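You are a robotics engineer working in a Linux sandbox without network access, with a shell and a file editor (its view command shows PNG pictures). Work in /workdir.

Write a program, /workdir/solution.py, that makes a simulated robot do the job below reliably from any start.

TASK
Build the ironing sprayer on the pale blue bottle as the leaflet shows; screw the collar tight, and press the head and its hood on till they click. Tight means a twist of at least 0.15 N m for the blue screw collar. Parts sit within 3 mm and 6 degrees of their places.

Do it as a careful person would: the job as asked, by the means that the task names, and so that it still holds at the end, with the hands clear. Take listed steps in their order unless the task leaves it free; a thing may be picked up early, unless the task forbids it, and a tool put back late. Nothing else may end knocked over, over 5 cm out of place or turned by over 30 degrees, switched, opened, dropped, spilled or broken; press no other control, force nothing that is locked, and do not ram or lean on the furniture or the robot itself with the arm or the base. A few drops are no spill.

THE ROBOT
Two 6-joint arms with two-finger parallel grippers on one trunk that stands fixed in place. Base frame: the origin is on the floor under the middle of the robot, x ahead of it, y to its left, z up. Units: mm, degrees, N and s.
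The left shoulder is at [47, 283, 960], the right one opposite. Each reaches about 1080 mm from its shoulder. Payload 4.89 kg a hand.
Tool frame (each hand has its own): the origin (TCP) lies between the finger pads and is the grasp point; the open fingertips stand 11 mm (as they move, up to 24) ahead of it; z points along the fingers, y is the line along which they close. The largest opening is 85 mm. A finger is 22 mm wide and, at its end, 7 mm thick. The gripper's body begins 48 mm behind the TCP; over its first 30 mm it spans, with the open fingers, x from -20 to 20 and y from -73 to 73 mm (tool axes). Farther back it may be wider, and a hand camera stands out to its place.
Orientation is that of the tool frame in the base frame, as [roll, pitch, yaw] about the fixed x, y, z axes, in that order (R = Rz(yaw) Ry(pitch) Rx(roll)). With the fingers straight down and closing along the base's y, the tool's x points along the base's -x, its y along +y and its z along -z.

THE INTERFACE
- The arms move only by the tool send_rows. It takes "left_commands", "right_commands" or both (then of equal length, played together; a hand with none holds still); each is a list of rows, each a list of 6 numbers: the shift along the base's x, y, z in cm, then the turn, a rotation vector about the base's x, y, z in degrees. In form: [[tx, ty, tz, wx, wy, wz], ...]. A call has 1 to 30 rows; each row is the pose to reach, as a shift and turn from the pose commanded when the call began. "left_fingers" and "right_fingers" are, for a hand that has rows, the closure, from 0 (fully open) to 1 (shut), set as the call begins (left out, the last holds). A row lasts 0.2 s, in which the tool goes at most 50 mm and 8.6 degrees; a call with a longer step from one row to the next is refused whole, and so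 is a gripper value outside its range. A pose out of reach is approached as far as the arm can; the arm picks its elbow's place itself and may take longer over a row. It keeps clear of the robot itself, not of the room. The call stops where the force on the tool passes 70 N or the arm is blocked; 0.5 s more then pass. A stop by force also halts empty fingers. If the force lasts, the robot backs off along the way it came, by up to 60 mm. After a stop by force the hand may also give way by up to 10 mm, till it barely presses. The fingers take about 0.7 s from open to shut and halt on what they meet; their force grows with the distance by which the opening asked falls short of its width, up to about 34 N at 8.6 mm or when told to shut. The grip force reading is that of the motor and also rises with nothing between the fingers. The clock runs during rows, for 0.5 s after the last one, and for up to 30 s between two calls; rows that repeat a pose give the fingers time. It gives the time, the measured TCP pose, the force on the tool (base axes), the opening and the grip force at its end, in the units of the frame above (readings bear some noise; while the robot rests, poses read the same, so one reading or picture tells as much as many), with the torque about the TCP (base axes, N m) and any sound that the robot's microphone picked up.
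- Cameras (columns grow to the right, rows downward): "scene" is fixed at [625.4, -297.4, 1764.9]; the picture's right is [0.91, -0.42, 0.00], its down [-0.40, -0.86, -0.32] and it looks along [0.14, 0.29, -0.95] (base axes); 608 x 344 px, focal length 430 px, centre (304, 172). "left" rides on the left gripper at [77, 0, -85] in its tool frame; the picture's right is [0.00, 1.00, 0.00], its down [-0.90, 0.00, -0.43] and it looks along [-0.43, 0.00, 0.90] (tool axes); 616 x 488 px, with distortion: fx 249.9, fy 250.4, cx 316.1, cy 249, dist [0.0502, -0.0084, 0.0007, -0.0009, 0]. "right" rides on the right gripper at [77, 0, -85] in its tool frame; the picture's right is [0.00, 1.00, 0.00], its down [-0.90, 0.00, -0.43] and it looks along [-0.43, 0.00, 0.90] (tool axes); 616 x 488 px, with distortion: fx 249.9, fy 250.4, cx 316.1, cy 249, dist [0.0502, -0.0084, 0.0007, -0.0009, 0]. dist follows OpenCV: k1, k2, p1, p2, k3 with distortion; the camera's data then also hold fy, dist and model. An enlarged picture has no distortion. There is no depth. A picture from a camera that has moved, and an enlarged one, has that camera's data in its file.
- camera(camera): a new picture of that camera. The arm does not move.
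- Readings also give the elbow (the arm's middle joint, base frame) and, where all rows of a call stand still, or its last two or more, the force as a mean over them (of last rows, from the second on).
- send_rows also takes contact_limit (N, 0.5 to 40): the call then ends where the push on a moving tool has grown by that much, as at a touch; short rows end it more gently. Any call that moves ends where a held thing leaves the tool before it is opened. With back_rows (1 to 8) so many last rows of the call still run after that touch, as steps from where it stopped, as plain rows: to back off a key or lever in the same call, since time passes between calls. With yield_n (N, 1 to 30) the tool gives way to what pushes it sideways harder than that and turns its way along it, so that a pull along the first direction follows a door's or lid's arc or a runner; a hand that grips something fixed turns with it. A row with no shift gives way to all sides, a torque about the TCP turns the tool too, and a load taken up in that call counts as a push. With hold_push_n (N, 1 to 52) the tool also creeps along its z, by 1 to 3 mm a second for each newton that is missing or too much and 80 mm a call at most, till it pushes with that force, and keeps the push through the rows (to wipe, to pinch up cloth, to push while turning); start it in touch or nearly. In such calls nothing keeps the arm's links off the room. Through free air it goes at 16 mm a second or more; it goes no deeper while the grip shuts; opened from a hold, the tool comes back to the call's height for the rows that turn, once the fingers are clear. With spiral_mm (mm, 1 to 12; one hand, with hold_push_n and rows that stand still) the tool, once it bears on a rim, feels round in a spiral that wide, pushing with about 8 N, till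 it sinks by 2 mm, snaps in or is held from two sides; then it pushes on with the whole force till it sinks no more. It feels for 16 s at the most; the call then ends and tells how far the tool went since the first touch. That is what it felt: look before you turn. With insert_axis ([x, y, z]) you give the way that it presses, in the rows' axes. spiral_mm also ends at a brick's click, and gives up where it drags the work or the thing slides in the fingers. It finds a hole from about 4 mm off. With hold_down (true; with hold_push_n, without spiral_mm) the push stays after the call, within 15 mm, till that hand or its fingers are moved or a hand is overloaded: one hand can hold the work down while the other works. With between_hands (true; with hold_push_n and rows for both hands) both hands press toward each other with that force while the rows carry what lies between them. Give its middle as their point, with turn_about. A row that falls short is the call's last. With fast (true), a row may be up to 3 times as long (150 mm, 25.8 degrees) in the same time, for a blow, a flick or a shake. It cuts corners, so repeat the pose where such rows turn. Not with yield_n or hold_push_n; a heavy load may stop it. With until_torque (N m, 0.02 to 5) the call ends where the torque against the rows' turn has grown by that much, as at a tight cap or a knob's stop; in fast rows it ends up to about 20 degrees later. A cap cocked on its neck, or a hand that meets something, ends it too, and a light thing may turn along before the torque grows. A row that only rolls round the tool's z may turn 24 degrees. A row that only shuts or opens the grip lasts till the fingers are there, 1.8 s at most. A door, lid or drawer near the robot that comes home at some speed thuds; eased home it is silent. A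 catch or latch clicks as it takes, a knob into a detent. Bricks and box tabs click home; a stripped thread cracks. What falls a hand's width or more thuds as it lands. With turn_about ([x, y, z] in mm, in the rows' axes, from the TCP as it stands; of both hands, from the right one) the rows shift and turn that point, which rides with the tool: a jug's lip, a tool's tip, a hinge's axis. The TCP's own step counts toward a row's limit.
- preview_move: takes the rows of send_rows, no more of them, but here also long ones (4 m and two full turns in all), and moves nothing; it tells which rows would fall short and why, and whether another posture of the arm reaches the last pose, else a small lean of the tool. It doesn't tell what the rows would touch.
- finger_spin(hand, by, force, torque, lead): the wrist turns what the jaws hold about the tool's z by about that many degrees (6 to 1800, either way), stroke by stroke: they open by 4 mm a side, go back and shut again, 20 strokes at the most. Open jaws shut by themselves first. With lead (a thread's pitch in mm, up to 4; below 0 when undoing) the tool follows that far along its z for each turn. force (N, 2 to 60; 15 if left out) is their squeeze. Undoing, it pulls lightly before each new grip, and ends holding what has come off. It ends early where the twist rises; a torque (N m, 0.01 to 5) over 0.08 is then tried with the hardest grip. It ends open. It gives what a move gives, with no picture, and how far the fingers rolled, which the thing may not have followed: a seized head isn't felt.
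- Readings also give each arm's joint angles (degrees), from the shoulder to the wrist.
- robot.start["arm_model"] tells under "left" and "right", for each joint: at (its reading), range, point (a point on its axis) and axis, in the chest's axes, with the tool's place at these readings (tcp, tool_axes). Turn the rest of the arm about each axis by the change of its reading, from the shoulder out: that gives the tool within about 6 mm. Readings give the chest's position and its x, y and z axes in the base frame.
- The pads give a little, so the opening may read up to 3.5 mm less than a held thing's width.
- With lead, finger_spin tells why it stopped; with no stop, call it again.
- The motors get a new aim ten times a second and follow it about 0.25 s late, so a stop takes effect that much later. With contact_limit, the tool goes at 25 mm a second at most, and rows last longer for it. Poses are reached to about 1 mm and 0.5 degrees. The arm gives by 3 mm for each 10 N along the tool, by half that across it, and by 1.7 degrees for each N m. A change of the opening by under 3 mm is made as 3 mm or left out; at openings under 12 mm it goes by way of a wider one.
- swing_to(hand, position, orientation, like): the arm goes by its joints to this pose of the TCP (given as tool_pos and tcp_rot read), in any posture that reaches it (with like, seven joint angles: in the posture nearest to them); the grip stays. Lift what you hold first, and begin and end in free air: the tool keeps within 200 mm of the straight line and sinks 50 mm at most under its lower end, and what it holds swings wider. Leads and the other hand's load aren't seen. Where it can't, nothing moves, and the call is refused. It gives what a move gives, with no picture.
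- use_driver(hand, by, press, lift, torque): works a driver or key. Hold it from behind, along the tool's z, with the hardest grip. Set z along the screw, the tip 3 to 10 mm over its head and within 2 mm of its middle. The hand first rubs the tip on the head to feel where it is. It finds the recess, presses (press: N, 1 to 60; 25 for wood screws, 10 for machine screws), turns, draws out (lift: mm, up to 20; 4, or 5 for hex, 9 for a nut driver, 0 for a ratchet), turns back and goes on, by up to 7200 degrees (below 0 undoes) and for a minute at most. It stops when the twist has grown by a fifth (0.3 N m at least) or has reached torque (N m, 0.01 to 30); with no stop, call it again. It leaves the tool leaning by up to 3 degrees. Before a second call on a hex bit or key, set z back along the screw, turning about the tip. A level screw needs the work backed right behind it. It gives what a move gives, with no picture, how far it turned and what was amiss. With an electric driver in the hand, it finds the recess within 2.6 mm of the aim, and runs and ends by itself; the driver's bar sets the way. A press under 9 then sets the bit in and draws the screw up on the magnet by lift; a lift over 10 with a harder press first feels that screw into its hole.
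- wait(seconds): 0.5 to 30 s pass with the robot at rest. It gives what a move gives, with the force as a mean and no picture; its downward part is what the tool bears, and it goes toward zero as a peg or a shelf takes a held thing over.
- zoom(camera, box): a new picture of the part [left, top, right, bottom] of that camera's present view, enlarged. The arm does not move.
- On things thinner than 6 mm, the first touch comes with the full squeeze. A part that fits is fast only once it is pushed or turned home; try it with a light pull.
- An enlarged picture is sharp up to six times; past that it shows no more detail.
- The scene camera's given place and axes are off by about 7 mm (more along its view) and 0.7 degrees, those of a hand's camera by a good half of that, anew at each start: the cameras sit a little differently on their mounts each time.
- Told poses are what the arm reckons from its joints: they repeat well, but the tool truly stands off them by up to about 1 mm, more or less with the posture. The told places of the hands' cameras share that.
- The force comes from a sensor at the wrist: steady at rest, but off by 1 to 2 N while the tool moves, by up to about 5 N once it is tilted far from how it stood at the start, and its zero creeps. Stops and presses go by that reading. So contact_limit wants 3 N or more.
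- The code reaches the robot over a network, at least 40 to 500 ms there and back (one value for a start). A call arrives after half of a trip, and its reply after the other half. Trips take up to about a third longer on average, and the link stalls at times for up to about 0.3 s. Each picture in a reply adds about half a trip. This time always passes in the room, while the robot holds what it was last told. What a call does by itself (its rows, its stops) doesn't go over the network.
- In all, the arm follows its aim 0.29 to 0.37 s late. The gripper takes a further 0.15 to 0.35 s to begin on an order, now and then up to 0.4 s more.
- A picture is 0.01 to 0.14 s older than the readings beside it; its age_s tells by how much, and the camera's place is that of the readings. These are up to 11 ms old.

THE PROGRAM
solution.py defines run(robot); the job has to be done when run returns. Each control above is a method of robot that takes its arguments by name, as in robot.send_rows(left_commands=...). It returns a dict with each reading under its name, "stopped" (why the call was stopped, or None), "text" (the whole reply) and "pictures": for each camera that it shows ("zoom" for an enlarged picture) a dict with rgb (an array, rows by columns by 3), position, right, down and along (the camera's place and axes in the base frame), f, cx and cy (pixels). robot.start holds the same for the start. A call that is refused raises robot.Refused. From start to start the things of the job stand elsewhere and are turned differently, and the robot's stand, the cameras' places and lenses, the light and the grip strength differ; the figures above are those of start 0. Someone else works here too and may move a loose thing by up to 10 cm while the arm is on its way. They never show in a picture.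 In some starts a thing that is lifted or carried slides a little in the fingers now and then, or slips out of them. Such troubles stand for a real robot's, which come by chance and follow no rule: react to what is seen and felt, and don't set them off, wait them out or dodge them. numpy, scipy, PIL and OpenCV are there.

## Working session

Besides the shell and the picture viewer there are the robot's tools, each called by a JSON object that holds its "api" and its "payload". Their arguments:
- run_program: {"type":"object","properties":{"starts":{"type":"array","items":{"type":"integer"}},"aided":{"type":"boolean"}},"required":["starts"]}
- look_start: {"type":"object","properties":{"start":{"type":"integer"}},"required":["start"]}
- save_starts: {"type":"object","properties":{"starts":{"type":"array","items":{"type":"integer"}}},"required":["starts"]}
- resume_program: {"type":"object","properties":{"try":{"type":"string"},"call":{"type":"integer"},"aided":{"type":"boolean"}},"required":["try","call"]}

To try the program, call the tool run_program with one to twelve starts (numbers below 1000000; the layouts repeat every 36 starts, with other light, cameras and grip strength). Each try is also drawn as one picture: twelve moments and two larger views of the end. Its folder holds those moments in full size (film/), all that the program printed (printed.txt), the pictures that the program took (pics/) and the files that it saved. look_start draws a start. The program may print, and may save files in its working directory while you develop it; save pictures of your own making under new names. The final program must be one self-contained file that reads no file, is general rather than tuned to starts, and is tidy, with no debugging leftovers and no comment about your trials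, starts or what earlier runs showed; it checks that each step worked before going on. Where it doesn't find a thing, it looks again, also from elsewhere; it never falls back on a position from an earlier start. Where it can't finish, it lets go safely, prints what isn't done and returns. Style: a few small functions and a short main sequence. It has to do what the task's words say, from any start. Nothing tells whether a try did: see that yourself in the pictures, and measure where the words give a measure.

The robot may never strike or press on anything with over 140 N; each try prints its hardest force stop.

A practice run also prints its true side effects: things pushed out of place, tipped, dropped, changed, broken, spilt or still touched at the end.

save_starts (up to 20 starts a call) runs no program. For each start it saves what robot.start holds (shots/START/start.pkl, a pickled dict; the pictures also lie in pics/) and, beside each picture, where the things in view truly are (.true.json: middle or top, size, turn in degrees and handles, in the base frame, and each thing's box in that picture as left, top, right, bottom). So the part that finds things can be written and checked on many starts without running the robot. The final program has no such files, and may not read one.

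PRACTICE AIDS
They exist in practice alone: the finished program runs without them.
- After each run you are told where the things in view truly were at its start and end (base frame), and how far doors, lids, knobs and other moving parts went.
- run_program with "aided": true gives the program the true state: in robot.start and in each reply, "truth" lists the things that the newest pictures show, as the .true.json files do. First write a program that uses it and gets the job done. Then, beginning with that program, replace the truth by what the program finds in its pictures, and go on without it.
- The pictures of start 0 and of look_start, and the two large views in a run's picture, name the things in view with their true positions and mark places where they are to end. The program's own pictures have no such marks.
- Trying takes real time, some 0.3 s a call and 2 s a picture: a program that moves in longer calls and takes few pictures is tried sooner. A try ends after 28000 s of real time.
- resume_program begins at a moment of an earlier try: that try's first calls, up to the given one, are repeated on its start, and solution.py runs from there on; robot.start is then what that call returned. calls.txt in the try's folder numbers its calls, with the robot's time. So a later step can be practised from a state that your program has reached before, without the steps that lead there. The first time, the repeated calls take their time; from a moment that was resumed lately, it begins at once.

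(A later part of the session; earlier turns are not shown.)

```bash
cd /workdir; sed -n 1,520p dev/b.py
```

```text
# ---------------------------------------------------------------- the arms

STRETCH = 803


class Hand:
    """One arm with its gripper and camera."""

    def __init__(self, robot, side):
        self.robot, self.side = robot, side
        self.sign = 1 if side == "left" else -1
        self.base = np.array(robot.start["chest position"]) + [60, 420 * self.sign, 0]
        self.parking = pose([460, 350 * self.sign, 1110], attitude(-40 * self.sign, -15))
        self.mount, self.bias = CAMERA, np.zeros(3)
        self.other, self.elbow_room = None, np.inf
        self.load, self.clicked = None, False
        self.read(robot.start)
        self.aim = self.tool

    def read(self, reply):
        rotation = Rotation.from_euler("xyz", reply[self.side + "_tcp_rot"], degrees=True).as_matrix()
        self.tool = pose(reply[self.side + "_tool_pos"] + self.bias, rotation)
        self.twist = reply[self.side + "_torque"][2]
        self.width = reply[self.side + "_grip_width"]
        self.text = reply["text"]

    def posture(self, tool):
        """The arm's heading, the way from its shoulder to its wrist, and the last joint's angle for a tool pose."""
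        wrist = apply(tool, [0, 0, -242]) - self.base
        bearing = heading(wrist) + self.sign * np.degrees(np.arcsin(min(1, 134 / norm(wrist[:2]))))
        across = spin(bearing)[:, 1]
        link = np.cross(tool[:3, 2], across)
        link /= norm(link)
        wrist = wrist - 100 * link
        last = np.degrees(np.arctan2(np.cross(tool[:3, 0], -link) @ tool[:3, 2], -link @ tool[:3, 0]))
        return bearing, wrist - across * (wrist @ across), last

    def reaches(self, tool):
        _, wrist, last = self.posture(tool)
        return norm(wrist) < STRETCH and abs(last) < 169 and self.sign * (self.base + wrist)[1] < self.elbow_room

    def within_reach(self, tool):
        """The pose, drawn toward the shoulder if it lies too far out."""
        wrist = self.posture(tool)[1]
        return shifted(tool, -wrist * [1, 1, 0] * max(0, norm(wrist) - STRETCH - 4) * norm(wrist) / norm(wrist[:2]) ** 2)

    def yaw(self, tool):
        """The tool's yaw, counted on from the arm's heading so that it follows the last joint."""
        bearing = self.posture(tool)[0]
        return bearing + wrap(heading(tool[:3, 1]) - 90 - bearing)

    def between(self, start, end, step):
        """Poses from start to end; the turn about the vertical goes the way the last joint allows."""
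        yaws = self.yaw(start), self.yaw(end)
        leans = [spin(-yaw) @ tool[:3, :3] for yaw, tool in zip(yaws, (start, end))]
        swing, shift = turn_vector(leans[1] @ leans[0].T), end[:3, 3] - start[:3, 3]
        count = int(max(norm(shift) / step, np.hypot(yaws[1] - yaws[0], norm(swing)) / 7.5)) + 1
        poses = [self.within_reach(pose(start[:3, 3] + shift * k, spin(yaws[0] + (yaws[1] - yaws[0]) * k) @ turn(swing * k) @ leans[0]))
                 for k in np.arange(1, count + 1) / count]
        longest = max(norm(a[:3, 3] - b[:3, 3]) for a, b in zip([start] + poses, poses))
        return poses if longest < 48 or step < 3 else self.between(start, end, step * 0.7)

    def play(self, poses, **options):
        """Run through the poses. Returns whether a limit among the options ended the move."""
        for first in range(0, len(poses), 22):
            batch = poses[first:first + 22]
            rows = [[*(p[:3, 3] - self.aim[:3, 3]) / 10, *turn_vector(p[:3, :3] @ self.aim[:3, :3].T)] for p in batch]
            reply = self.robot.send_rows(**{self.side + "_commands": np.round(rows, 4).tolist()}, **options)
            self.read(reply)
            stop = reply["stopped"]
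            self.aim = self.tool if stop or "out of reach" in self.text else batch[-1]
            self.clicked |= "snap" in self.text
            if "thud" in self.text or stop and "asked" not in stop:
                raise Trouble(stop or "something fell")
            if stop:
                return True
        return False

    def move(self, *goals, step=36.0, **options):
        poses = [self.aim]
        for goal in goals:
            poses += self.between(poses[-1], self.within_reach(goal), step)
        return self.play(poses[1:] + poses[-1:], **options)

    def travel(self, goal, height=1000):
        """Go to a pose by way of the free air above the board."""
        self.move(*[raised(each, max(0, height - each[2, 3])) for each in (self.aim, goal)], goal)

    def park(self):
        if norm(self.aim - self.parking) > 1:
            self.travel(self.parking, 1030)

    def settle(self, goal):
        """Go to a pose close by and correct what the joints leave over."""
        self.move(goal, step=15)
        for _ in range(2):
            error = np.r_[goal[:3, 3] - self.tool[:3, 3], turn_vector(goal[:3, :3] @ self.tool[:3, :3].T)]
            if norm(error[:3]) < 0.4 and norm(error[3:]) < 0.5:
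                break
            self.play([nudged(self.aim, 0.8 * error)] * 2)

    def glide(self, goal, **options):
        """Move slowly from a settled pose, keeping its correction."""
        return self.move(shifted(self.aim, goal[:3, 3] - self.tool[:3, 3]), step=3, **options)

    def open_to(self, width):
        self.play([self.aim] * 2, **{self.side + "_fingers": float(np.clip(1 - width / 85.5, 0, 1))})

    def release(self, lift):
        """Open the fingers a little and go up."""
        self.open_to(self.width + 11)
        self.load = None
        self.move(raised(self.aim, lift), step=15)

    def look(self, point, size):
        """A picture that shows at least `size` mm around the point."""
        seen = apply(inv(self.tool @ self.mount), point)
        u, v = np.array([316, 249]) + 250 * seen[:2] / seen[2]
        half = np.clip(250 * size / seen[2], 41, 244) * np.array([616 / 488, 1])
        u, v = np.clip([u, v], half, [616, 488] - half)
        box = np.round([u - half[0], v - half[1], u + half[0], v + half[1]]).tolist()
        picture = self.robot.zoom(camera=self.side, box=box)["pictures"]["zoom"]
        axes = np.array([picture["right"], picture["down"], picture["along"]]).T
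        tool = pose(self.tool[:3, 3], Rotation.from_matrix(axes @ CAMERA[:3, :3].T).as_matrix())
        screens = [(finger_shape(hand.width), hand.tool) for hand in (self, self.other)]
        return View(picture, tool, tool @ self.mount, screens)

    def look_with_both(self, point, size):
        return [self.look(point, size), self.other.look(point, size)]

    def vantage(self, point, yaw, lean, distance, above=0.0):
        """The tool pose from which the camera sees the point `above` degrees off its axis, away from the fingers."""
        rotation = attitude(yaw, lean)
        ray = apply(self.mount, distance * turn([above, 0, 0])[:, 2])
        return pose(np.asarray(point) - rotation @ ray, rotation)

    def toward(self, frame):
        return heading(frame[:3, 3] - self.base)

    def watch(self, rim, work_heading):
        """Stand off to the side of the other hand, which points along work_heading, and face the bottle's top."""
        self.open_to(85.5)
        self.travel(self.vantage(apply(rim, [0, 0, 25]), work_heading - 95 * self.sign, -42, 285), 1030)


def calibrate(hand, rim):
    """Find how the hand's camera sits on its mount from several views of the bottle's rim. Returns the rim's pose."""
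    views, values = [], np.zeros(9)
    for yaw, lean, distance, above in ((-45, -38, 190, 5), (0, -45, 170, 10), (45, -35, 280, 5), (130, 38, 260, 10),
                                       (155, 35, 170, -10), (155, 42, 280, -10)):
        hand.move(hand.vantage(rim[:3, 3], hand.toward(rim) + hand.sign * yaw, lean, distance, above))
        views.append(hand.look(rim[:3, 3], 32))

    def residuals(values):
        for view in views:
            view.camera = view.tool @ CAMERA @ nudged(pose(), values[:6])
        errors = [misfit(shifted(rim, values[6:]), view, match) for view, match in found]
        return np.r_[np.concatenate(errors), values[:3] / 4, values[3:6] / 0.4]

    for doubt, reach, fewest in ((5, 15, 3), (2, 4, 4), (1, 0, 5)):
        fits = [fit(NECK, [view], shifted(rim, values[6:]), [doubt] * 3 + [0] * 3, reach) for view in views]
        found = [(view, matches(NECK, seen, view, 0.2)) for view, (seen, score) in zip(views, fits) if score > 0.65]
        if len(found) < fewest:
            raise Trouble("the bottle's neck is not seen clearly")
        values = least_squares(residuals, values, loss="soft_l1", f_scale=0.7).x
        residuals(values)
    hand.mount = CAMERA @ nudged(pose(), values[:6])
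    return shifted(rim, values[6:])


@lru_cache(maxsize=None)
def gripper_points(width):
    """Points all over the gripper, its camera and its wrist (tool frame), as it opens by 9 mm from this width."""
    tip, half = fingertip(width), width / 2
    boxes = [(-11, 11, half, half + 12, tip - 38, tip), (-8, 8, half + 12, half + 18.5, tip - 38, tip - 5),
             (-19, 19, half, half + 34.5, tip - 50, tip - 34), (-20, 20, 0, half / 2 + 50, -50, tip - 50),
             (-20, 20, 0, half / 4 + 63, -95, -50), (-38, 38, 0, 38, -200, -95), (-50, 50, 0, 50, -290, -200),
             (38, 98, 0, 15, -125, -81), (-60, -28, 0, 24, -125, -78)]
    points = []
    for box in boxes:
        spacing = 4 if box[4] > -40 else 9
        axes = [np.linspace(low, high, int((high - low) / spacing) + 2) for low, high in zip(box[::2], box[1::2])]
        points.append(np.stack(np.meshgrid(*axes), axis=-1).reshape(-1, 3))
    points = np.vstack(points)
    return np.vstack([points, points * [1, -1, 1]])


# ---------------------------------------------------------------- the parts and their board

MAT_HEIGHT = 762.0
RIM_HEIGHT = 124.5
ROD_TOP = 36.5
NOSE_HEADING = 88.5

# Hues as log(red / green) and log(blue / green), taken against the mat's own.
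HUES = {"mat": (0, 0), "grey": (0.19, 0.04), "wood": (0.42, -0.22), "wood's edge": (0.2, -0.12), "pale": (-0.07, 0.17),
        "blue": (-0.2, 0.42), "green": (-0.42, -0.3), "red": (0.95, -0.06), "yellow": (0.34, -0.8)}

# The board's woodwork and the bottle, about the bottle's axis: x, y, half side, corner radius, top.
FIXTURES = [(0, 0, 39, 0, 28), (0, 0, 17, 12, 85), (0, 0, 0, 29, 102), (0, 0, 0, 16, 125), (-120, 110, 0, 11, 14),
            (-120, 175, 0, 15, 23), (-120, 240, 0, 8.5, 40), (-15, 120, 0, 4, 15), (-15, 185, 0, 4, 11),
            (-15, 250, 0, 11, 6), (-120, -110, 0, 6, 13), (-120, -269, 0, 8, 24), (-10, -137.5, 9, 0, 76), (-10, -205, 9, 0, 14)]
POST = block(-23.5, -5.5, 9, -63, 12.5)


Grip = namedtuple("Grip", "tool width")


def pad_grip(point, width, yaw, lean, pad=(-11, 0)):
    """The grip that lays a spot of the pads (across the finger, back from its tip) on a point."""
    rotation = attitude(yaw, lean)
    return Grip(pose(np.asarray(point) - rotation @ [pad[0], 0, fingertip(width) - pad[1]], rotation), width)


def corner_grips(width, contact, *setbacks):
    """Grips on a round part with the pads' corners, which touch it from a given height up."""
    return [pad_grip([-back, 0, contact - back * np.tan(np.radians(lean))], width, 180, lean) for back in setbacks for lean in (35, 45)]


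class Part:
    """look: its hue and range of shades. stand: its holder on the board, if it has one.
    seat: its place on the rim, or on the head for the head's own parts.
    rests: the ways in which it can lie on the mat, and grips: those that it is mounted with; the best come first."""

    def __init__(self, name, shape, look, stand, seat, squeeze, rests, grips):
        self.name, self.shape, (self.hue, self.shade) = name, shape, look
        self.stand, self.seat = stand and pose(stand, spin(90)), pose(seat)
        self.squeeze, self.grips = squeeze, grips
        grid = np.mgrid[-25:45:0.6, -18.3:18.4:0.6, -48.3:82:0.9].reshape(3, -1).T
        inside = grid[shape.holds(grid)]
        self.cloud = inside[np.random.default_rng(0).permutation(len(inside))[:3000]]
        self.low, self.high = inside.min(axis=0), inside.max(axis=0)
        self.middle, self.size = (self.low + self.high) / 2, norm(self.high - self.low) / 2
        self.rests = [raised(rest, 0.3 - apply(rest, inside)[:, 2].min()) for rest in rests]
        self.round = isinstance(shape, (Lathe, Ball))

    def spins_freely(self, place):
        return self.round and abs(place[2, 2]) > 0.9

    def alike(self, place):
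        """The poses that cannot be told from this one."""
        if self.spins_freely(place):
            return [place @ pose(rotation=spin(yaw)) for yaw in range(0, 360, 6)]
        return [place @ tipped(0, roll) for roll in range(0, 360, 90)] if self.shape is NOZZLE else [place]


DARK, ANY, LIGHT = (-3, -0.25), (-3, 3), (0.1, 3)
UP, OVER, SIDES = tipped(0), tipped(180), [tipped(0, 90), tipped(0, -90)]
seal = Part("seal", SEAL, ("grey", DARK), (-120, 110, 8), (0, 0, -6), 3, [UP, tipped(66), OVER], corner_grips(27.8, 3.8, 1.8))
barrel = Part("barrel", BARREL, ("grey", LIGHT), (-120, 175, 0), (0, 0, -46), 3, [UP, tipped(84), OVER], corner_grips(27.8, 46.8, 1.8, 8))
tube = Part("dip tube", TUBE, ("grey", LIGHT), (-120, 240, 0), (0, 0, -113.5), 3, [tipped(87)], corner_grips(13.1, 70.8, 2.6, 11))
ball = Part("ball", BALL, ("grey", ANY), (-15, 120, 15.7), (0, 0, -36.8), 3, [UP], corner_grips(8.6, 1.1, 1.5) + corner_grips(8.6, 2.5, 1.5))
spring = Part("spring", SPRING, ("grey", ANY), (-15, 185, 0), (0, 0, -33.5), 3, [UP, tipped(90)], corner_grips(12.6, 15.1, 3, 8, 12))
piston = Part("piston", PISTON, ("green", ANY), (-15, 250, 0), (0, 0, -9.5), 3, [UP, tipped(95)], corner_grips(7.2, 33.8, 4, 11))
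bush = Part("bush", BUSH, ("yellow", ANY), (-120, -110, 8), (0, 0, 1), 3, [UP, OVER], corner_grips(27.8, 2.8, 1.8))
collar = Part("collar", COLLAR, ("blue", ANY), None, (0, 0, -9.5), 3, [UP, tipped(90), OVER], corner_grips(35.8, 7, 2, 7))
head = Part("head", HEAD, ("grey", LIGHT), (-120, -269, 14), (0, 0, 25.5), 8, [UP, *SIDES, tipped(-90), OVER],
            [pad_grip([0, 0, 18.3], 18, 180, 45, (0, 9))])
trigger = Part("trigger", TRIGGER, ("blue", ANY), (-10, -123.5, 63.5), (21.2, 0, 17.8), 6, [tipped(-82), *SIDES, tipped(99)],
               [pad_grip([7.5, 0, 0.9], 16, 180, 45), pad_grip([11.6, 0, -11], 16, 0, 45)])
nozzle = Part("nozzle", NOZZLE, ("red", ANY), (-10, -214.4, 22), (26.3, 0, 17.8), 6, [UP, tipped(90), tipped(-90)],
              [pad_grip([13.5, 0, -4], 16, 180, 45)])
hood = Part("hood", HOOD, ("blue", ANY), None, (-4, 0, 8), 8, [UP, *SIDES, tipped(90), tipped(-90), OVER],
            [pad_grip([-1, 0, 15], 25, 180, 45, (0, 9))])
PARTS = [seal, barrel, tube, ball, spring, piston, bush, collar, head, trigger, nozzle, hood]


class Ground:
    """A height map of what stands on the board, to tell how much room a gripper or a part has."""

    def __init__(self, board, points):
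        self.board = board
        heights = np.full((800, 1400), -50, "f4")
        np.maximum.at(heights, self.cells(points), points[:, 2])
        discs = {gap: cv2.getStructuringElement(cv2.MORPH_ELLIPSE, (2 * gap + 3,) * 2) for gap in (1, 2, 3, 5, 8)}
        self.levels = {gap: np.maximum(cv2.dilate(heights, disc) + gap, 0.8) for gap, disc in discs.items()}

    @staticmethod
    def cells(points):
        return tuple(np.clip(np.rint(points[:, :2]).astype(int) + [500, 700], 0, [799, 1399]).T)

    def room(self, frame, points):
        points = apply(inv(self.board) @ frame, points)
        cells = self.cells(points)
        return max([gap for gap, heights in self.levels.items() if (points[:, 2] > heights[cells]).all()], default=0)


class Bench:
    """The two arms, the board (origin under the bottle's axis), where each part was last seen and which may have fallen."""

    def __init__(self, robot):
        self.left, self.right = self.hands = Hand(robot, "left"), Hand(robot, "right")
        self.left.other, self.right.other = self.right, self.left
        self.board, self.places, self.mounted, self.upset = None, {}, [], set()

    @property
    def rim(self):
        return raised(self.board, RIM_HEIGHT)

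    def hands_near(self, part):
        """Both hands, the one on the part's side first."""
        return self.hands[::1 if (inv(self.board) @ self.places.get(part, self.board))[1, 3] > -20 else -1]

    def on_stand(self, part):
        return part.stand is not None and norm((self.places[part] - self.board @ part.stand)[:3, 3]) < 5

    def ground(self, but):
        """Everything but one part and the holder that it sits on."""
        grid = np.mgrid[-40:41, -40:41].reshape(2, -1).T
        points = [apply(inv(self.board) @ place, part.cloud) for part, place in self.places.items() if part is not but]
        for x, y, half, radius, top in FIXTURES:
            if not (self.on_stand(but) and norm(but.stand[:2, 3] - [x, y]) < 20):
                inside = grid[norm(np.maximum(abs(grid) - half, 0), axis=1) <= radius]
                points.append(np.c_[inside + [x, y], np.full(len(inside), top)])
        return Ground(self.board, np.vstack(points))

    def stack(self):
        """The neck with what shows of the round parts on it."""
        shown = [part for part in self.mounted if part in (seal, barrel, piston, bush, collar)]
        return Group(NECK, *[(part.shape, part.seat) for part in shown])


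# ---------------------------------------------------------------- finding things

def mat_pixels(view):
    red, green, blue = cv2.GaussianBlur(view.image, (0, 0), 1.5).transpose(2, 0, 1)
    mask = (2 * green - red - blue > 0.16) & (green - red > 0.03) & (green - blue > 0.03)
    _, labels, stats, _ = cv2.connectedComponentsWithStats(cv2.morphologyEx(mask.astype("u1"), cv2.MORPH_OPEN, np.ones((5, 5))))
    return np.isin(labels, 1 + np.flatnonzero(stats[1:, 4] > 0.1 * stats[1:, 4].max(initial=0)))


def find_board(bench):
    """Find the green mat, then the bottle on it, and set both cameras and arms by the bottle's rim."""
    for x, y in ((800, 60), (720, 0), (880, 120)):
        points = []
        for hand in bench.hands:
            spot = [x, y + 220 * hand.sign, MAT_HEIGHT]
            hand.move(hand.vantage(spot, 0, -5, 520, 15))
            view = hand.look(spot, 1000)
            points += view.point(np.argwhere(mat_pixels(view))[::7, ::-1], MAT_HEIGHT)[:, :2].tolist()
        middle, sides, angle = cv2.minAreaRect(np.float32(points or [[0, 0]]))
        if abs(np.sort(sides) - [335, 895]).max() > 35:
            continue
        rim = pose([*middle, MAT_HEIGHT], spin((angle + 45) % 90 - 45)) @ pose([45, 0, RIM_HEIGHT])
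        bench.left.elbow_room = rim[1, 3] + 490
        try:
            bench.right.park()
            rim = calibrate(bench.left, rim)
            bench.left.park()
            bench.right.bias += (rim - calibrate(bench.right, rim))[:3, 3]
            bench.right.park()
        except Trouble:
            continue
        bench.board = raised(rim, -RIM_HEIGHT)
        return True
    return False


def patches(view, board):
    """Patches on the mat that are not of its colour: (hue, shade, pixels)."""
    colour = view.image - np.median(view.image[mat_pixels(view)], axis=0)
    nearest = norm((colour[..., ::2] - colour[..., 1:2])[:, :, None] - np.array([*HUES.values()]), axis=-1).argmin(axis=-1)

    def level(height):
        return apply(inv(board), view.point(np.mgrid[:616, :488].T, board[2, 3] + height))[..., :2]

    on_mat = (abs(level(0) + [45, 0]) < [160, 444]).all(axis=-1)
    for height, radius in ((40, 28), (65, 28), (90, 28), (125, 22), (165, 30)):
        on_mat &= norm(level(height), axis=-1) > radius
    for index, hue in enumerate(HUES):
        mask = cv2.morphologyEx(((nearest == index) & on_mat).astype("u1"), cv2.MORPH_OPEN, np.ones((3, 3)))
        count, labels, stats, _ = cv2.connectedComponentsWithStats(mask)
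        for label in range(1, count):
            if 20 < stats[label, 4] < 9000 and any(part.hue == hue for part in PARTS):
                yield hue, colour[labels == label].mean(), np.argwhere(labels == label)[:, ::-1]


def silhouette(view, part, place):
    """The pixels that a part covers."""
    pixels = np.rint(view.project(apply(place, part.cloud))).astype(int)
    corner = pixels.min(axis=0) - 4
    mask = np.zeros(pixels.max(axis=0) - corner + 5, "u1")
    mask[tuple((pixels - corner).T)] = 1
    return np.argwhere(cv2.morphologyEx(mask, cv2.MORPH_CLOSE, np.ones((4, 4)))) + corner


def overlap(pixels, others):
    shared = len(np.intersect1d(pixels @ [1, 4096], others @ [1, 4096], assume_unique=True))
    return shared / (len(pixels) + len(others) - shared)


def explanations(bench, view, pixels, part):
    """How well the part, on its holder or loose on the mat, would account for a patch: (merit, pose)."""
    if part.stand is not None:
        yield 1.6 * overlap(silhouette(view, part, bench.board @ part.stand), pixels), bench.board @ part.stand
    for rest in part.rests if part in bench.upset else [rest for rest in part.rests if tilt(rest) < 1]:
        for yaw in [0] if part.spins_freely(rest) else range(0, 360, 15):
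            place = bench.board @ pose(rotation=spin(yaw)) @ rest
            height = apply(place, part.middle)[2]
            middle = view.point(pixels.mean(axis=0), height)
            place = shifted(place, middle - apply(place, part.middle))
            covered = silhouette(view, part, place)
            slip = np.rint(pixels.mean(axis=0) - covered.mean(axis=0)).astype(int)
            yield overlap(covered + slip, pixels), shifted(place, middle - view.point(covered.mean(axis=0), height))


def sightings(bench, view):
    """For each loose part, the poses in which it accounts for a patch about as well as any part does; the best first."""
    seen = {part: [] for part in PARTS if part not in bench.mounted}
    for hue, shade, pixels in patches(view, bench.board):
        options = [(merit, place, part) for part in seen if part.hue == hue and part.shade[0] < shade < part.shade[1]
                   for merit, place in explanations(bench, view, pixels, part)]
        least = max([0.55] + [merit - 0.15 for merit, _, _ in options])
        for merit, place, part in options:
            if merit > least:
                seen[part].append((merit, place))
    return {part: sorted(ranked, key=lambda each: -each[0]) for part, ranked in seen.items() if ranked}


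def survey(bench, hand, shift=(0, 0)):
    """Look over the hand's half of the board and note where the loose parts are. Returns their sightings."""
    spot = apply(bench.board, [-70, 185 * hand.sign, 0])
    hand.other.park()
    hand.travel(shifted(hand.vantage(spot, 0, -10, 400, 15), [shift[0], shift[1] * hand.sign, 0]), 1030)
    seen = sightings(bench, hand.look(spot, 215))
    bench.places.update({part: ranked[0][1] for part, ranked in seen.items() if ranked[0][0] > 0.75})
    return seen


def fit_loose(part, shape, views, place, reach):
    """Fit a part that rests on the mat or on its holder."""
    lying = tilt(place) > 1
    return fit(shape, views, place, [3, 3, 0.5 * lying, 1.5 * lying, 1.5 * lying, 0 if part.spins_freely(place) else 5], reach)


def inspect(hand, part, places):
    """Decide between poses of a part by close looks from two sides. Returns the best with its score."""
    middle, views = apply(places[0], part.middle), []
    for swing, lean in ((-50, -12), (50, -12)):
        hand.travel(hand.vantage(middle, hand.toward(places[0]) + swing, lean, 260))
        views.append(hand.look(middle, part.size + 10))
    return max([fit_loose(part, part.shape, views, place, 5) for place in places], key=lambda each: each[1])


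def find(bench, part):
    """Look for a part, from other places too if need be, and note its pose."""
    hands = bench.hands_near(part)
    for shift in ((0, 0), (0, 0), (110, -120), (-40, 70)):
        for hand in hands:
            ranked = survey(bench, hand, shift).get(part, [])
            places = [place for merit, place in ranked[:24] if merit > ranked[0][0] - 0.12]
            if places:
                place, score = inspect(hand, part, places) if len(places) > 1 or ranked[0][0] < 0.8 else (places[0], 1)
                if score > 0.45:
                    bench.places[part] = place
                    return
        bench.upset.add(part)
    raise Trouble(f"the {part.name} was not found")


# ---------------------------------------------------------------- picking up

def best_grip(ground, places, choices):
    """Of the choices (hand, grip), the earlier preferred, and of a part's poses: those with the most room, or None."""
    options = []
    for rank, (hand, grip) in enumerate(choices):
        for place in places:
            tool = place @ grip.tool
            if abs(tool[2, 1]) < 0.12 and hand.reaches(tool) and hand.reaches(raised(tool, 45)):
                room = ground.room(tool, gripper_points(grip.width))
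                awkward = abs(wrap(heading(tool[:2, 2] + 0.01 * tool[:2, 0]) - hand.toward(place))) / 200
                if room and norm(apply(tool, [0, 0, -200]) - hand.other.parking[:3, 3]) > 300:
                    options.append((room - 4 * rank / len(choices) - awkward, hand, grip, place))
    return max(options, key=lambda option: option[0])[1:] if options else None


def check_hold(hand, width):
    if abs(hand.width + 0.2 - width) > 2.2:
        raise Trouble("the part is not in the fingers as it should be")


def take(bench, part, hand, grip, place):
    """Close in on a part, grip it and lift it."""
    pegged = part is trigger and bench.on_stand(part)
    hand.other.park()
    hand.open_to(grip.width + 22)
    hand.travel(raised(place @ grip.tool, 42))
    view = hand.look(apply(place, part.middle), min(part.size + 6, 36))
    place, score = fit_loose(part, Group(TRIGGER, POST) if pegged else part.shape, [view], place, 6)
    if score < 0.45:
        raise Trouble(f"the {part.name} is not where it was seen")
    goal = place @ grip.tool
    hand.open_to(grip.width + 9)
    hand.settle(raised(goal, 30))
    if hand.glide(goal, contact_limit=5):
        raise Trouble(f"the fingers met something beside the {part.name}")
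    hand.settle(goal)
    hand.open_to(grip.width - part.squeeze)
    check_hold(hand, grip.width)
    hand.load, hand.clicked = grip, False
    if pegged:
        hand.move(shifted(hand.aim, 16 * place[:3, 0]), step=3)
    hand.move(raised(hand.aim, 45), step=12)
    check_hold(hand, grip.width)


def free_spot(bench, ground, side):
    """An empty spot on the mat, as near as may be to a handy one on the given side."""
    grid = np.mgrid[-1:1.01:0.04, -1:1.01:0.04].reshape(2, -1).T
    disc = np.c_[grid, np.ones(len(grid))][norm(grid, axis=1) <= 1]
    spots = sorted(np.mgrid[-165:-40:15, -390:391:15].reshape(2, -1).T, key=lambda spot: norm(spot - [-150, side]))
    for radius in (60, 45, 30):
        for spot in spots[:200]:
            if ground.room(bench.board @ pose([*spot, 0]), disc * [radius, radius, 2]):
                return bench.board @ pose([*spot, 0])
    raise Trouble("there is no free spot on the mat")


def set_down(hand, tool):
    hand.travel(raised(tool, 15))
```

```bash
cd /workdir; sed -n 520,900p dev/b.py
```

```text
    hand.travel(raised(tool, 15))
    hand.glide(raised(tool, -0.5), contact_limit=3)
    hand.release(50)


def pinches(part, rests):
    """Grips across a part whose fingertips clear the mat in each of these resting poses."""
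    down, grips = -sum(rest[2, :3] for rest in rests), []
    anchors = [part.cloud.mean(axis=0)]
    if all(part.spins_freely(rest) for rest in rests):
        anchors += [np.array([x, 0, max(part.high[2] - 4, 0)]) for x in (0, 7, -7)]
    for axis in np.eye(3)[[1] if part.round else [1, 0, 2]]:
        if norm(down) > 0.9 and all(abs(rest[2, :3] @ axis) < 0.18 for rest in rests):
            for anchor, lean, across in product(anchors, (0, 10, -10, 22, -22, 35, -35), (axis, -axis)):
                along = turn(axis * lean) @ (down - axis * (down @ axis))
                along /= norm(along)
                frame = pose(anchor + 6 * along, np.c_[np.cross(across, along), across, along])
                for rest in rests * 2:
                    frame = shifted(frame, rest[2, :3] * max(0, 2 - apply(rest @ frame, [[11, 0, 0], [-11, 0, 0]])[:, 2].min()))
                x, y, z = apply(inv(frame), part.cloud).T
                between = y[(abs(x) < 11) & (z < 0)]
                if len(between) > 0.12 * len(y):
                    width = np.ptp(between) + 0.6
                    grips.append(Grip(frame @ pose([0, (between.min() + between.max()) / 2, -fingertip(width)]), width))
    return grips


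def reposition(bench, part, working):
    """Set a part down in the open, tipped and turned toward a pose in which one of the working grips can take it."""
    ground, start = bench.ground(part), bench.places[part]
    spot = free_spot(bench, ground, 0 if part is trigger else 200 * working[0][0].sign)
    for rest in part.rests:
        goals = [spot @ pose(rotation=spin(yaw)) @ rest for yaw in range(0, 360, 12)]
        goals = [shifted(goal, (spot[:3, 3] - apply(goal, part.middle)) * [1, 1, 0]) for goal in goals]
        goals = [goal for goal in goals if best_grip(ground, [goal], working)] or goals
        choices = list(product(bench.hands_near(part), pinches(part, [raised(start, -bench.board[2, 3]), rest])))
        choice = best_grip(ground, part.alike(start), [each for each in choices if best_grip(ground, goals, [each])])
        if choice:
            take(bench, part, *choice)
            hand, grip, goal = best_grip(ground, goals[len(goals) // 2:][:1], [choice[:2]]) or best_grip(ground, goals, [choice[:2]])
            set_down(hand, goal @ grip.tool)
            bench.places[part] = goal
            return
    raise Trouble(f"there is no room to grip the {part.name}")


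def pick(bench, part, working):
    """Find a part and take it in one of the working grips, given as (hand, grip). Returns the hand."""
    for _ in range(4):
        find(bench, part)
        choice = best_grip(bench.ground(part), part.alike(bench.places[part]), working())
        if choice:
            take(bench, part, *choice)
            return choice[0]
        reposition(bench, part, working())
    raise Trouble(f"the {part.name} cannot be gripped")


def held_pose(hand):
    return hand.tool @ inv(hand.load.tool)


def measure_held(hand, part, screens):
    """See with both cameras how the part sits in the fingers by now: it may have slid or swung between the pads."""
    check_hold(hand, hand.load.width)
    views = hand.look_with_both(apply(held_pose(hand), part.middle), part.size + 8)
    pads, fits = pose([0, 0, fingertip(hand.width) - 5]), []
    for swing in (0, 5, -5, 10, -10, 16, -16):
        held = tipped(swing) @ inv(hand.load.tool @ pads)
        give = [2, 0.3, 2, 0, 0, 0] if part is ball else [2, 0.3, 2, 0.7, 2.5, 0.7]
        place, score = fit(Group((part.shape, held)), views, hand.tool @ pads, give, 7, screens, hand.tool[:3, :3])
        fits.append((score - abs(swing) / 150, inv(place @ held) @ hand.tool))
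        if score > 0.6:
            break
    score, tool = max(fits, key=lambda each: each[0])
    if score < 0.3:
        raise Trouble(f"the {part.name} is not seen in the fingers")
    hand.load = Grip(tool, hand.load.width)


# ---------------------------------------------------------------- the round parts

def find_axis(bench, hand, part):
    """How far the bottle's top has moved in its pocket, by the camera of the hand that holds the part."""
    view = hand.look(apply(bench.rim, [0, 0, 15 * (piston in bench.mounted)]), 27)
    rim, score = fit(bench.stack(), [view], bench.rim, [2, 2, 0, 0, 0, 0], 5, [(part.shape, held_pose(hand))])
    if score < 0.3:
        raise Trouble("the bottle's top is not seen")
    return rim[:3, 3] - bench.rim[:3, 3]


def line_up(bench, hand, part, above, standoff):
    """Look at the bottle's top and at the held part from beside `above`, then hold the part there, on the axis."""
    hand.travel(above @ pose([-standoff, 0, 6]) @ hand.load.tool, above[2, 3] + 10)
    offset = find_axis(bench, hand, part)
    measure_held(hand, part, [(bench.stack(), bench.rim)])
    start = shifted(above, offset) @ hand.load.tool
    hand.move(raised(start, 6))
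    hand.settle(start)


def carry_to(bench, hand, place):
    """Carry the held part to a pose near the bottle, and bring the other hand's camera to bear."""
    hand.travel(place @ hand.load.tool, 1010)
    hand.other.watch(bench.rim, heading(hand.tool[:3, 2]))


def lower_in(bench, part):
    """Bring a round part over the neck, lower it as far as the fingers can go, and let it sink home."""
    flat = 6 if barrel in bench.mounted else 3 * (seal in bench.mounted)
    clear = 4 + (ROD_TOP if piston in bench.mounted else flat)
    above = {hand: raised(bench.rim, clear) @ pose(rotation=spin(hand.toward(bench.rim) - 5 * hand.sign)) for hand in bench.hands}
    hand = pick(bench, part, lambda: [(hand, grip) for hand in bench.hands_near(part) for grip in part.grips
                                      if hand.reaches(raised(above[hand], 6) @ grip.tool)])
    carry_to(bench, hand, above[hand] @ pose([-38, 0, 6]))
    for _ in range(3):
        line_up(bench, hand, part, above[hand], 38)
        fingers = apply(hand.load.tool, gripper_points(hand.load.width))[:, 2].min()
        depth = -3 if part is collar else max(flat + 1 - fingers, part.seat[2, 3] - 1)
        hand.glide(raised(hand.tool, depth - clear), contact_limit=3.5)
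        if held_pose(hand)[2, 3] - bench.rim[2, 3] < depth + 2.5 + 3 * (part is collar):
            check_hold(hand, hand.load.width)
            hand.release(45)
            return confirm(bench, hand, part, round_part_seated)
    raise Trouble(f"the {part.name} does not go in")


def round_part_seated(bench, hand, part):
    """Whether a round part lies in its place; one that sinks out of sight must have left the barrel's mouth clear."""
    seat = bench.rim if part is collar else bench.rim @ part.seat
    bench.places[part] = seat
    if part in (tube, ball, spring):
        return fit(BARREL, [hand.look(bench.rim[:3, 3], 18)], bench.rim @ barrel.seat, [1, 1, 0, 0, 0, 0], 3)[1] > 0.7
    views = hand.look_with_both(apply(seat, [0, 0, part.high[2] - 6]), 26)
    place, score = fit(part.shape, views, seat, [1, 1, 2, 2, 2, 0], 4, [(bench.stack(), bench.rim)])
    return score > 0.4 and abs(place[2, 3] - seat[2, 3]) < 2 + (part is collar) and tilt(place) < 5


def confirm(bench, hand, part, seated):
    """Check that a part is in its place, with a second look from elsewhere if the first leaves doubt."""
    if not seated(bench, hand, part):
        hand.travel(hand.vantage(bench.rim[:3, 3], hand.toward(bench.rim) + 170 * hand.sign, 30, 230))
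        if not seated(bench, hand, part):
            raise Trouble(f"the {part.name} is not seen in its place")
    bench.mounted.append(part)


def screw_collar(bench, part):
    """Turn the collar stroke by stroke until a slow stroke meets well over the twist asked for."""
    hand = min(bench.hands, key=lambda hand: norm((bench.rim[:3, 3] - hand.base)[:2]))
    toward, height, stiff = hand.toward(bench.rim), 0.0, False

    def at(yaw, height):
        return pose(apply(bench.rim, [0, 0, height + 28.5]), attitude(toward + yaw, -35))

    sweep = next((yaw for yaw in (45, 40, 35, 30) if hand.reaches(at(yaw, 20)) and hand.reaches(at(-yaw, 20))), 20)
    hand.other.watch(bench.rim, toward - 10 * hand.sign)
    hand.open_to(47)
    hand.travel(at(sweep, 30))
    for stroke in range(36):
        if stroke % 3 == 0 or stiff:
            height = collar_height(bench, [hand.other.look(apply(bench.rim, [0, 0, height + 10]), 30)], height)
        hand.open_to(47)
        hand.settle(at(sweep, height))
        hand.open_to(28)
        check_hold(hand, 35.8)
        if stiff and hand.play([at(sweep - yaw, height) for yaw in np.arange(1.5, 33, 1.5)], until_torque=0.27):
            break
        height = max(height - sweep / 60, part.seat[2, 3])
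        stiff = not stiff and hand.move(at(-sweep, height), until_torque=0.27)
    else:
        raise Trouble("the collar does not get tight")
    hand.move(raised(pose(at(0, height)[:3, 3], spin(3) @ hand.tool[:3, :3]), -6), step=1.5, contact_limit=5)
    hand.release(45)
    if abs(collar_height(bench, hand.look_with_both(bench.rim[:3, 3], 30), height) - part.seat[2, 3]) > 2:
        raise Trouble("the collar is stuck before it is down")


def collar_height(bench, views, guess):
    seen, score = fit(COLLAR, views, raised(bench.rim, guess), [1, 1, 2, 1, 1, 0], 4)
    if score < 0.35:
        raise Trouble("the collar is not seen")
    return seen[2, 3] - bench.rim[2, 3]


# ---------------------------------------------------------------- the head and its parts

def head_pose(bench, yaw):
    return pose(apply(bench.rim, head.seat[:3, 3]), spin(yaw))


def working_heading(bench):
    """The heading for the nose, as near the leaflet's as the right arm's reach allows."""
    tools = [pose([46, 0, 18]) @ nozzle.grips[0].tool, pose([50, 0, 18]) @ trigger.grips[0].tool]
    return next((yaw for yaw in np.arange(NOSE_HEADING, 30, -3) if all(bench.right.reaches(head_pose(bench, yaw) @ tool) for tool in tools)), 30)


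def press_till_click(hand, stroke):
    """Press the held part along a stroke until it is hard to move, and ease off. Returns whether it clicked."""
    start = hand.tool
    hand.move(shifted(hand.aim, stroke), step=2, contact_limit=26)
    hand.move(pose(hand.tool[:3, 3] + [0, 0, 1], start[:3, :3]), step=4)
    return hand.clicked


def head_group(bench):
    return Group(HEAD, *[(part.shape, part.seat) for part in (trigger, nozzle, hood) if part in bench.mounted])


def measure_head(bench, views, screens=()):
    """Note where the head, which can swivel and nod, is just now. Returns how well it is seen."""
    place, score = fit(head_group(bench), views, bench.places[head], [1.5, 1.5, 1, 2, 2, 4], 3, screens)
    if score > 0.3:
        bench.places[head] = place
    return score


def head_views(bench, hand):
    return hand.look_with_both(apply(bench.places[head], [12, 0, 16]), 44)


def head_seated(bench, hand, part):
    return measure_head(bench, head_views(bench, hand)) > 0.4 and abs(bench.places[head][2, 3] - head_pose(bench, 0)[2, 3]) < 2.5


def press_head(bench, part):
    """Set the head on the piston's rod and press it down until it clicks."""
    hand = pick(bench, part, lambda: [(bench.right, part.grips[0])])
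    seat = head_pose(bench, working_heading(bench))
    above = raised(seat, ROD_TOP + 4 - part.seat[2, 3])
    carry_to(bench, hand, above @ pose([-65, 0, 6]))
    for _ in range(3):
        line_up(bench, hand, part, above, 65)
        if press_till_click(hand, [0, 0, -36]):
            hand.release(40)
            bench.places[part] = seat
            return confirm(bench, hand, part, head_seated)
    raise Trouble("the head does not click on")


def offset_on_head(bench, hand, part):
    """Measure the head and the held part; returns the part's offset from its place, in the head's axes."""
    if measure_head(bench, head_views(bench, hand), [(part.shape, held_pose(hand))]) < 0.3:
        raise Trouble("the head is not seen")
    measure_held(hand, part, [(head_group(bench), bench.places[head])])
    return (inv(bench.places[head] @ part.seat) @ held_pose(hand))[:3, 3]


def off_seat(bench, hand, part, offset):
    """The tool pose that holds the part at an offset from its place on the head."""
    return bench.places[head] @ part.seat @ pose(offset) @ hand.load.tool


def bring_to_head(bench, part, working, lead):
    """Pick up a part and hold it at the offset `lead` from its place on the head. Returns the hand."""
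    hand = pick(bench, part, lambda: working)
    height = 62 if part is trigger else 35
    carry_to(bench, hand, bench.places[head] @ part.seat @ pose([65 * hand.sign, 0, height]))
    offset_on_head(bench, hand, part)
    hand.move(off_seat(bench, hand, part, [lead[0], 0, height + 8]), off_seat(bench, hand, part, lead), step=15)
    return hand


def head_part_seated(bench, hand, part):
    """Whether a part is on the head; those on the nose may yet stand a little forward."""
    views = head_views(bench, hand)
    measure_head(bench, views, [(part.shape, bench.places[head] @ part.seat)])
    seat = bench.places[head] @ part.seat
    seen, score = fit(part.shape, views, seat, [3, 0.7, 0.7, 2, 2, 2], 6, [(head_group(bench), bench.places[head])], seat[:3, :3])
    bench.places[part], (x, y, z) = seen, (inv(seat) @ seen)[:3, 3]
    return score > 0.45 and -2.5 < x < (2.5 if part is hood else 7) and np.hypot(y, z) < 2


def slide_on(bench, part):
    """Slide the trigger or the nozzle along the nose, a little high so that the nose's droop cannot jam it."""
    gap = 44.5 - part.low[0] - part.seat[0, 3]
    hand = bring_to_head(bench, part, list(zip((bench.right, bench.left), part.grips)), [gap + 3, 0, 0])
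    for _ in range(3):
        offset_on_head(bench, hand, part)
        hand.settle(off_seat(bench, hand, part, [gap, 0, 0.7]))
        hand.glide(off_seat(bench, hand, part, [-0.3, 0, 0.7]), contact_limit=5)
        x, y, z = offset_on_head(bench, hand, part)
        if x < 5 and np.hypot(y, z) < 2.5:
            hand.release(35)
            return confirm(bench, hand, part, head_part_seated)
        hand.glide(shifted(hand.tool, (gap + 3 - x) * bench.places[head][:3, 0]))
    raise Trouble(f"the {part.name} does not go onto the nose")


def press_hood(bench, part):
    """Lower the hood a little behind its place so that its back wall clears the head, draw it forward and press."""
    hand = bring_to_head(bench, part, [(bench.right, part.grips[0])], [-1.5, 0, 25])
    for _ in range(3):
        offset_on_head(bench, hand, part)
        hand.settle(off_seat(bench, hand, part, [-1.6, 0, 21]))
        hand.glide(off_seat(bench, hand, part, [-1.6, 0, 9]), contact_limit=4)
        hand.glide(off_seat(bench, hand, part, [0.2, 0, 5]), contact_limit=4)
        if press_till_click(hand, -26 * bench.places[head][:3, 2]):
            hand.release(40)
            return confirm(bench, hand, part, head_part_seated)
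        hand.move(off_seat(bench, hand, part, [-1.5, 0, 25]), step=5)
    raise Trouble("the hood does not click on")


def square_up(bench, part):
    """Squeeze the head lengthwise, which drives trigger and nozzle home, and turn its nose as the leaflet shows."""
    hand, grip = bench.left, pad_grip([10.5, 0, 18], 70, -90, -35, (0, 6))
    tools = [head_pose(bench, yaw) @ grip.tool for yaw in np.linspace(heading(bench.places[part][:3, 0]), NOSE_HEADING, 10)]
    bench.right.park()
    hand.open_to(85.5)
    hand.travel(raised(tools[0], 40), 1030)
    hand.settle(tools[0])
    hand.open_to(65)
    check_hold(hand, grip.width)
    hand.move(*tools)
    hand.settle(tools[-1])
    hand.release(45)
    bench.places[part] = head_pose(bench, NOSE_HEADING)
    hand.watch(bench.rim, NOSE_HEADING)
    bench.right.travel(bench.right.vantage(apply(bench.places[part], [10, 0, 18]), NOSE_HEADING - 30, -15, 250))
    if not head_seated(bench, bench.right, part) or abs(heading(bench.places[part][:3, 0]) - NOSE_HEADING) > 2.5:
        raise Trouble("the nose does not point as the leaflet shows")


# ---------------------------------------------------------------- the job

STEPS = [*[(lower_in, part) for part in PARTS[:8]], (screw_collar, collar), (press_head, head),
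         (slide_on, trigger), (slide_on, nozzle), (press_hood, hood), (square_up, head)]


def stand_back(bench, part):
    """Take both hands clear; a part that is still held goes down on a free spot."""
    for hand in bench.hands:
        if hand.load and hand.width > hand.load.width - min(part.squeeze - 1.2, 4):
            spot = free_spot(bench, bench.ground(part), 200 * hand.sign)
            upright = raised(spot, -part.low[2]) @ pose(rotation=spin(heading(held_pose(hand)[:3, 0])))
            set_down(hand, upright @ hand.load.tool)
        elif norm(hand.aim - hand.parking) > 1:
            hand.release(30)
    for hand in bench.hands:
        hand.park()


def attempt(bench, step, part, errors):
    """Do a step, afresh after each trouble. Returns whether it was done."""
    for _ in range(6):
        try:
            step(bench, part)
            return True
        except errors as trouble:
            print(f"{part.name}: {trouble}")
            bench.upset.add(part)
        for _ in range(3):
            try:
                stand_back(bench, part)
                break
            except errors as trouble:
                print(f"standing back: {trouble}")
    return False


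def run(robot):
    bench = Bench(robot)
    if not find_board(bench):
        return print("Not done: the bottle was not found, so nothing is built.")
    for hand in bench.hands:
        survey(bench, hand)
    work(bench, STEPS, robot)


def work(bench, steps, robot):
    for done, (step, part) in enumerate(steps):
        if not attempt(bench, step, part, (Trouble, robot.Refused)):
            return print("Not done:", ", ".join(f"{step.__name__} ({part.name})" for step, part in steps[done:]))
    for hand in bench.hands:
        hand.park()
    print("The sprayer is built.")
```

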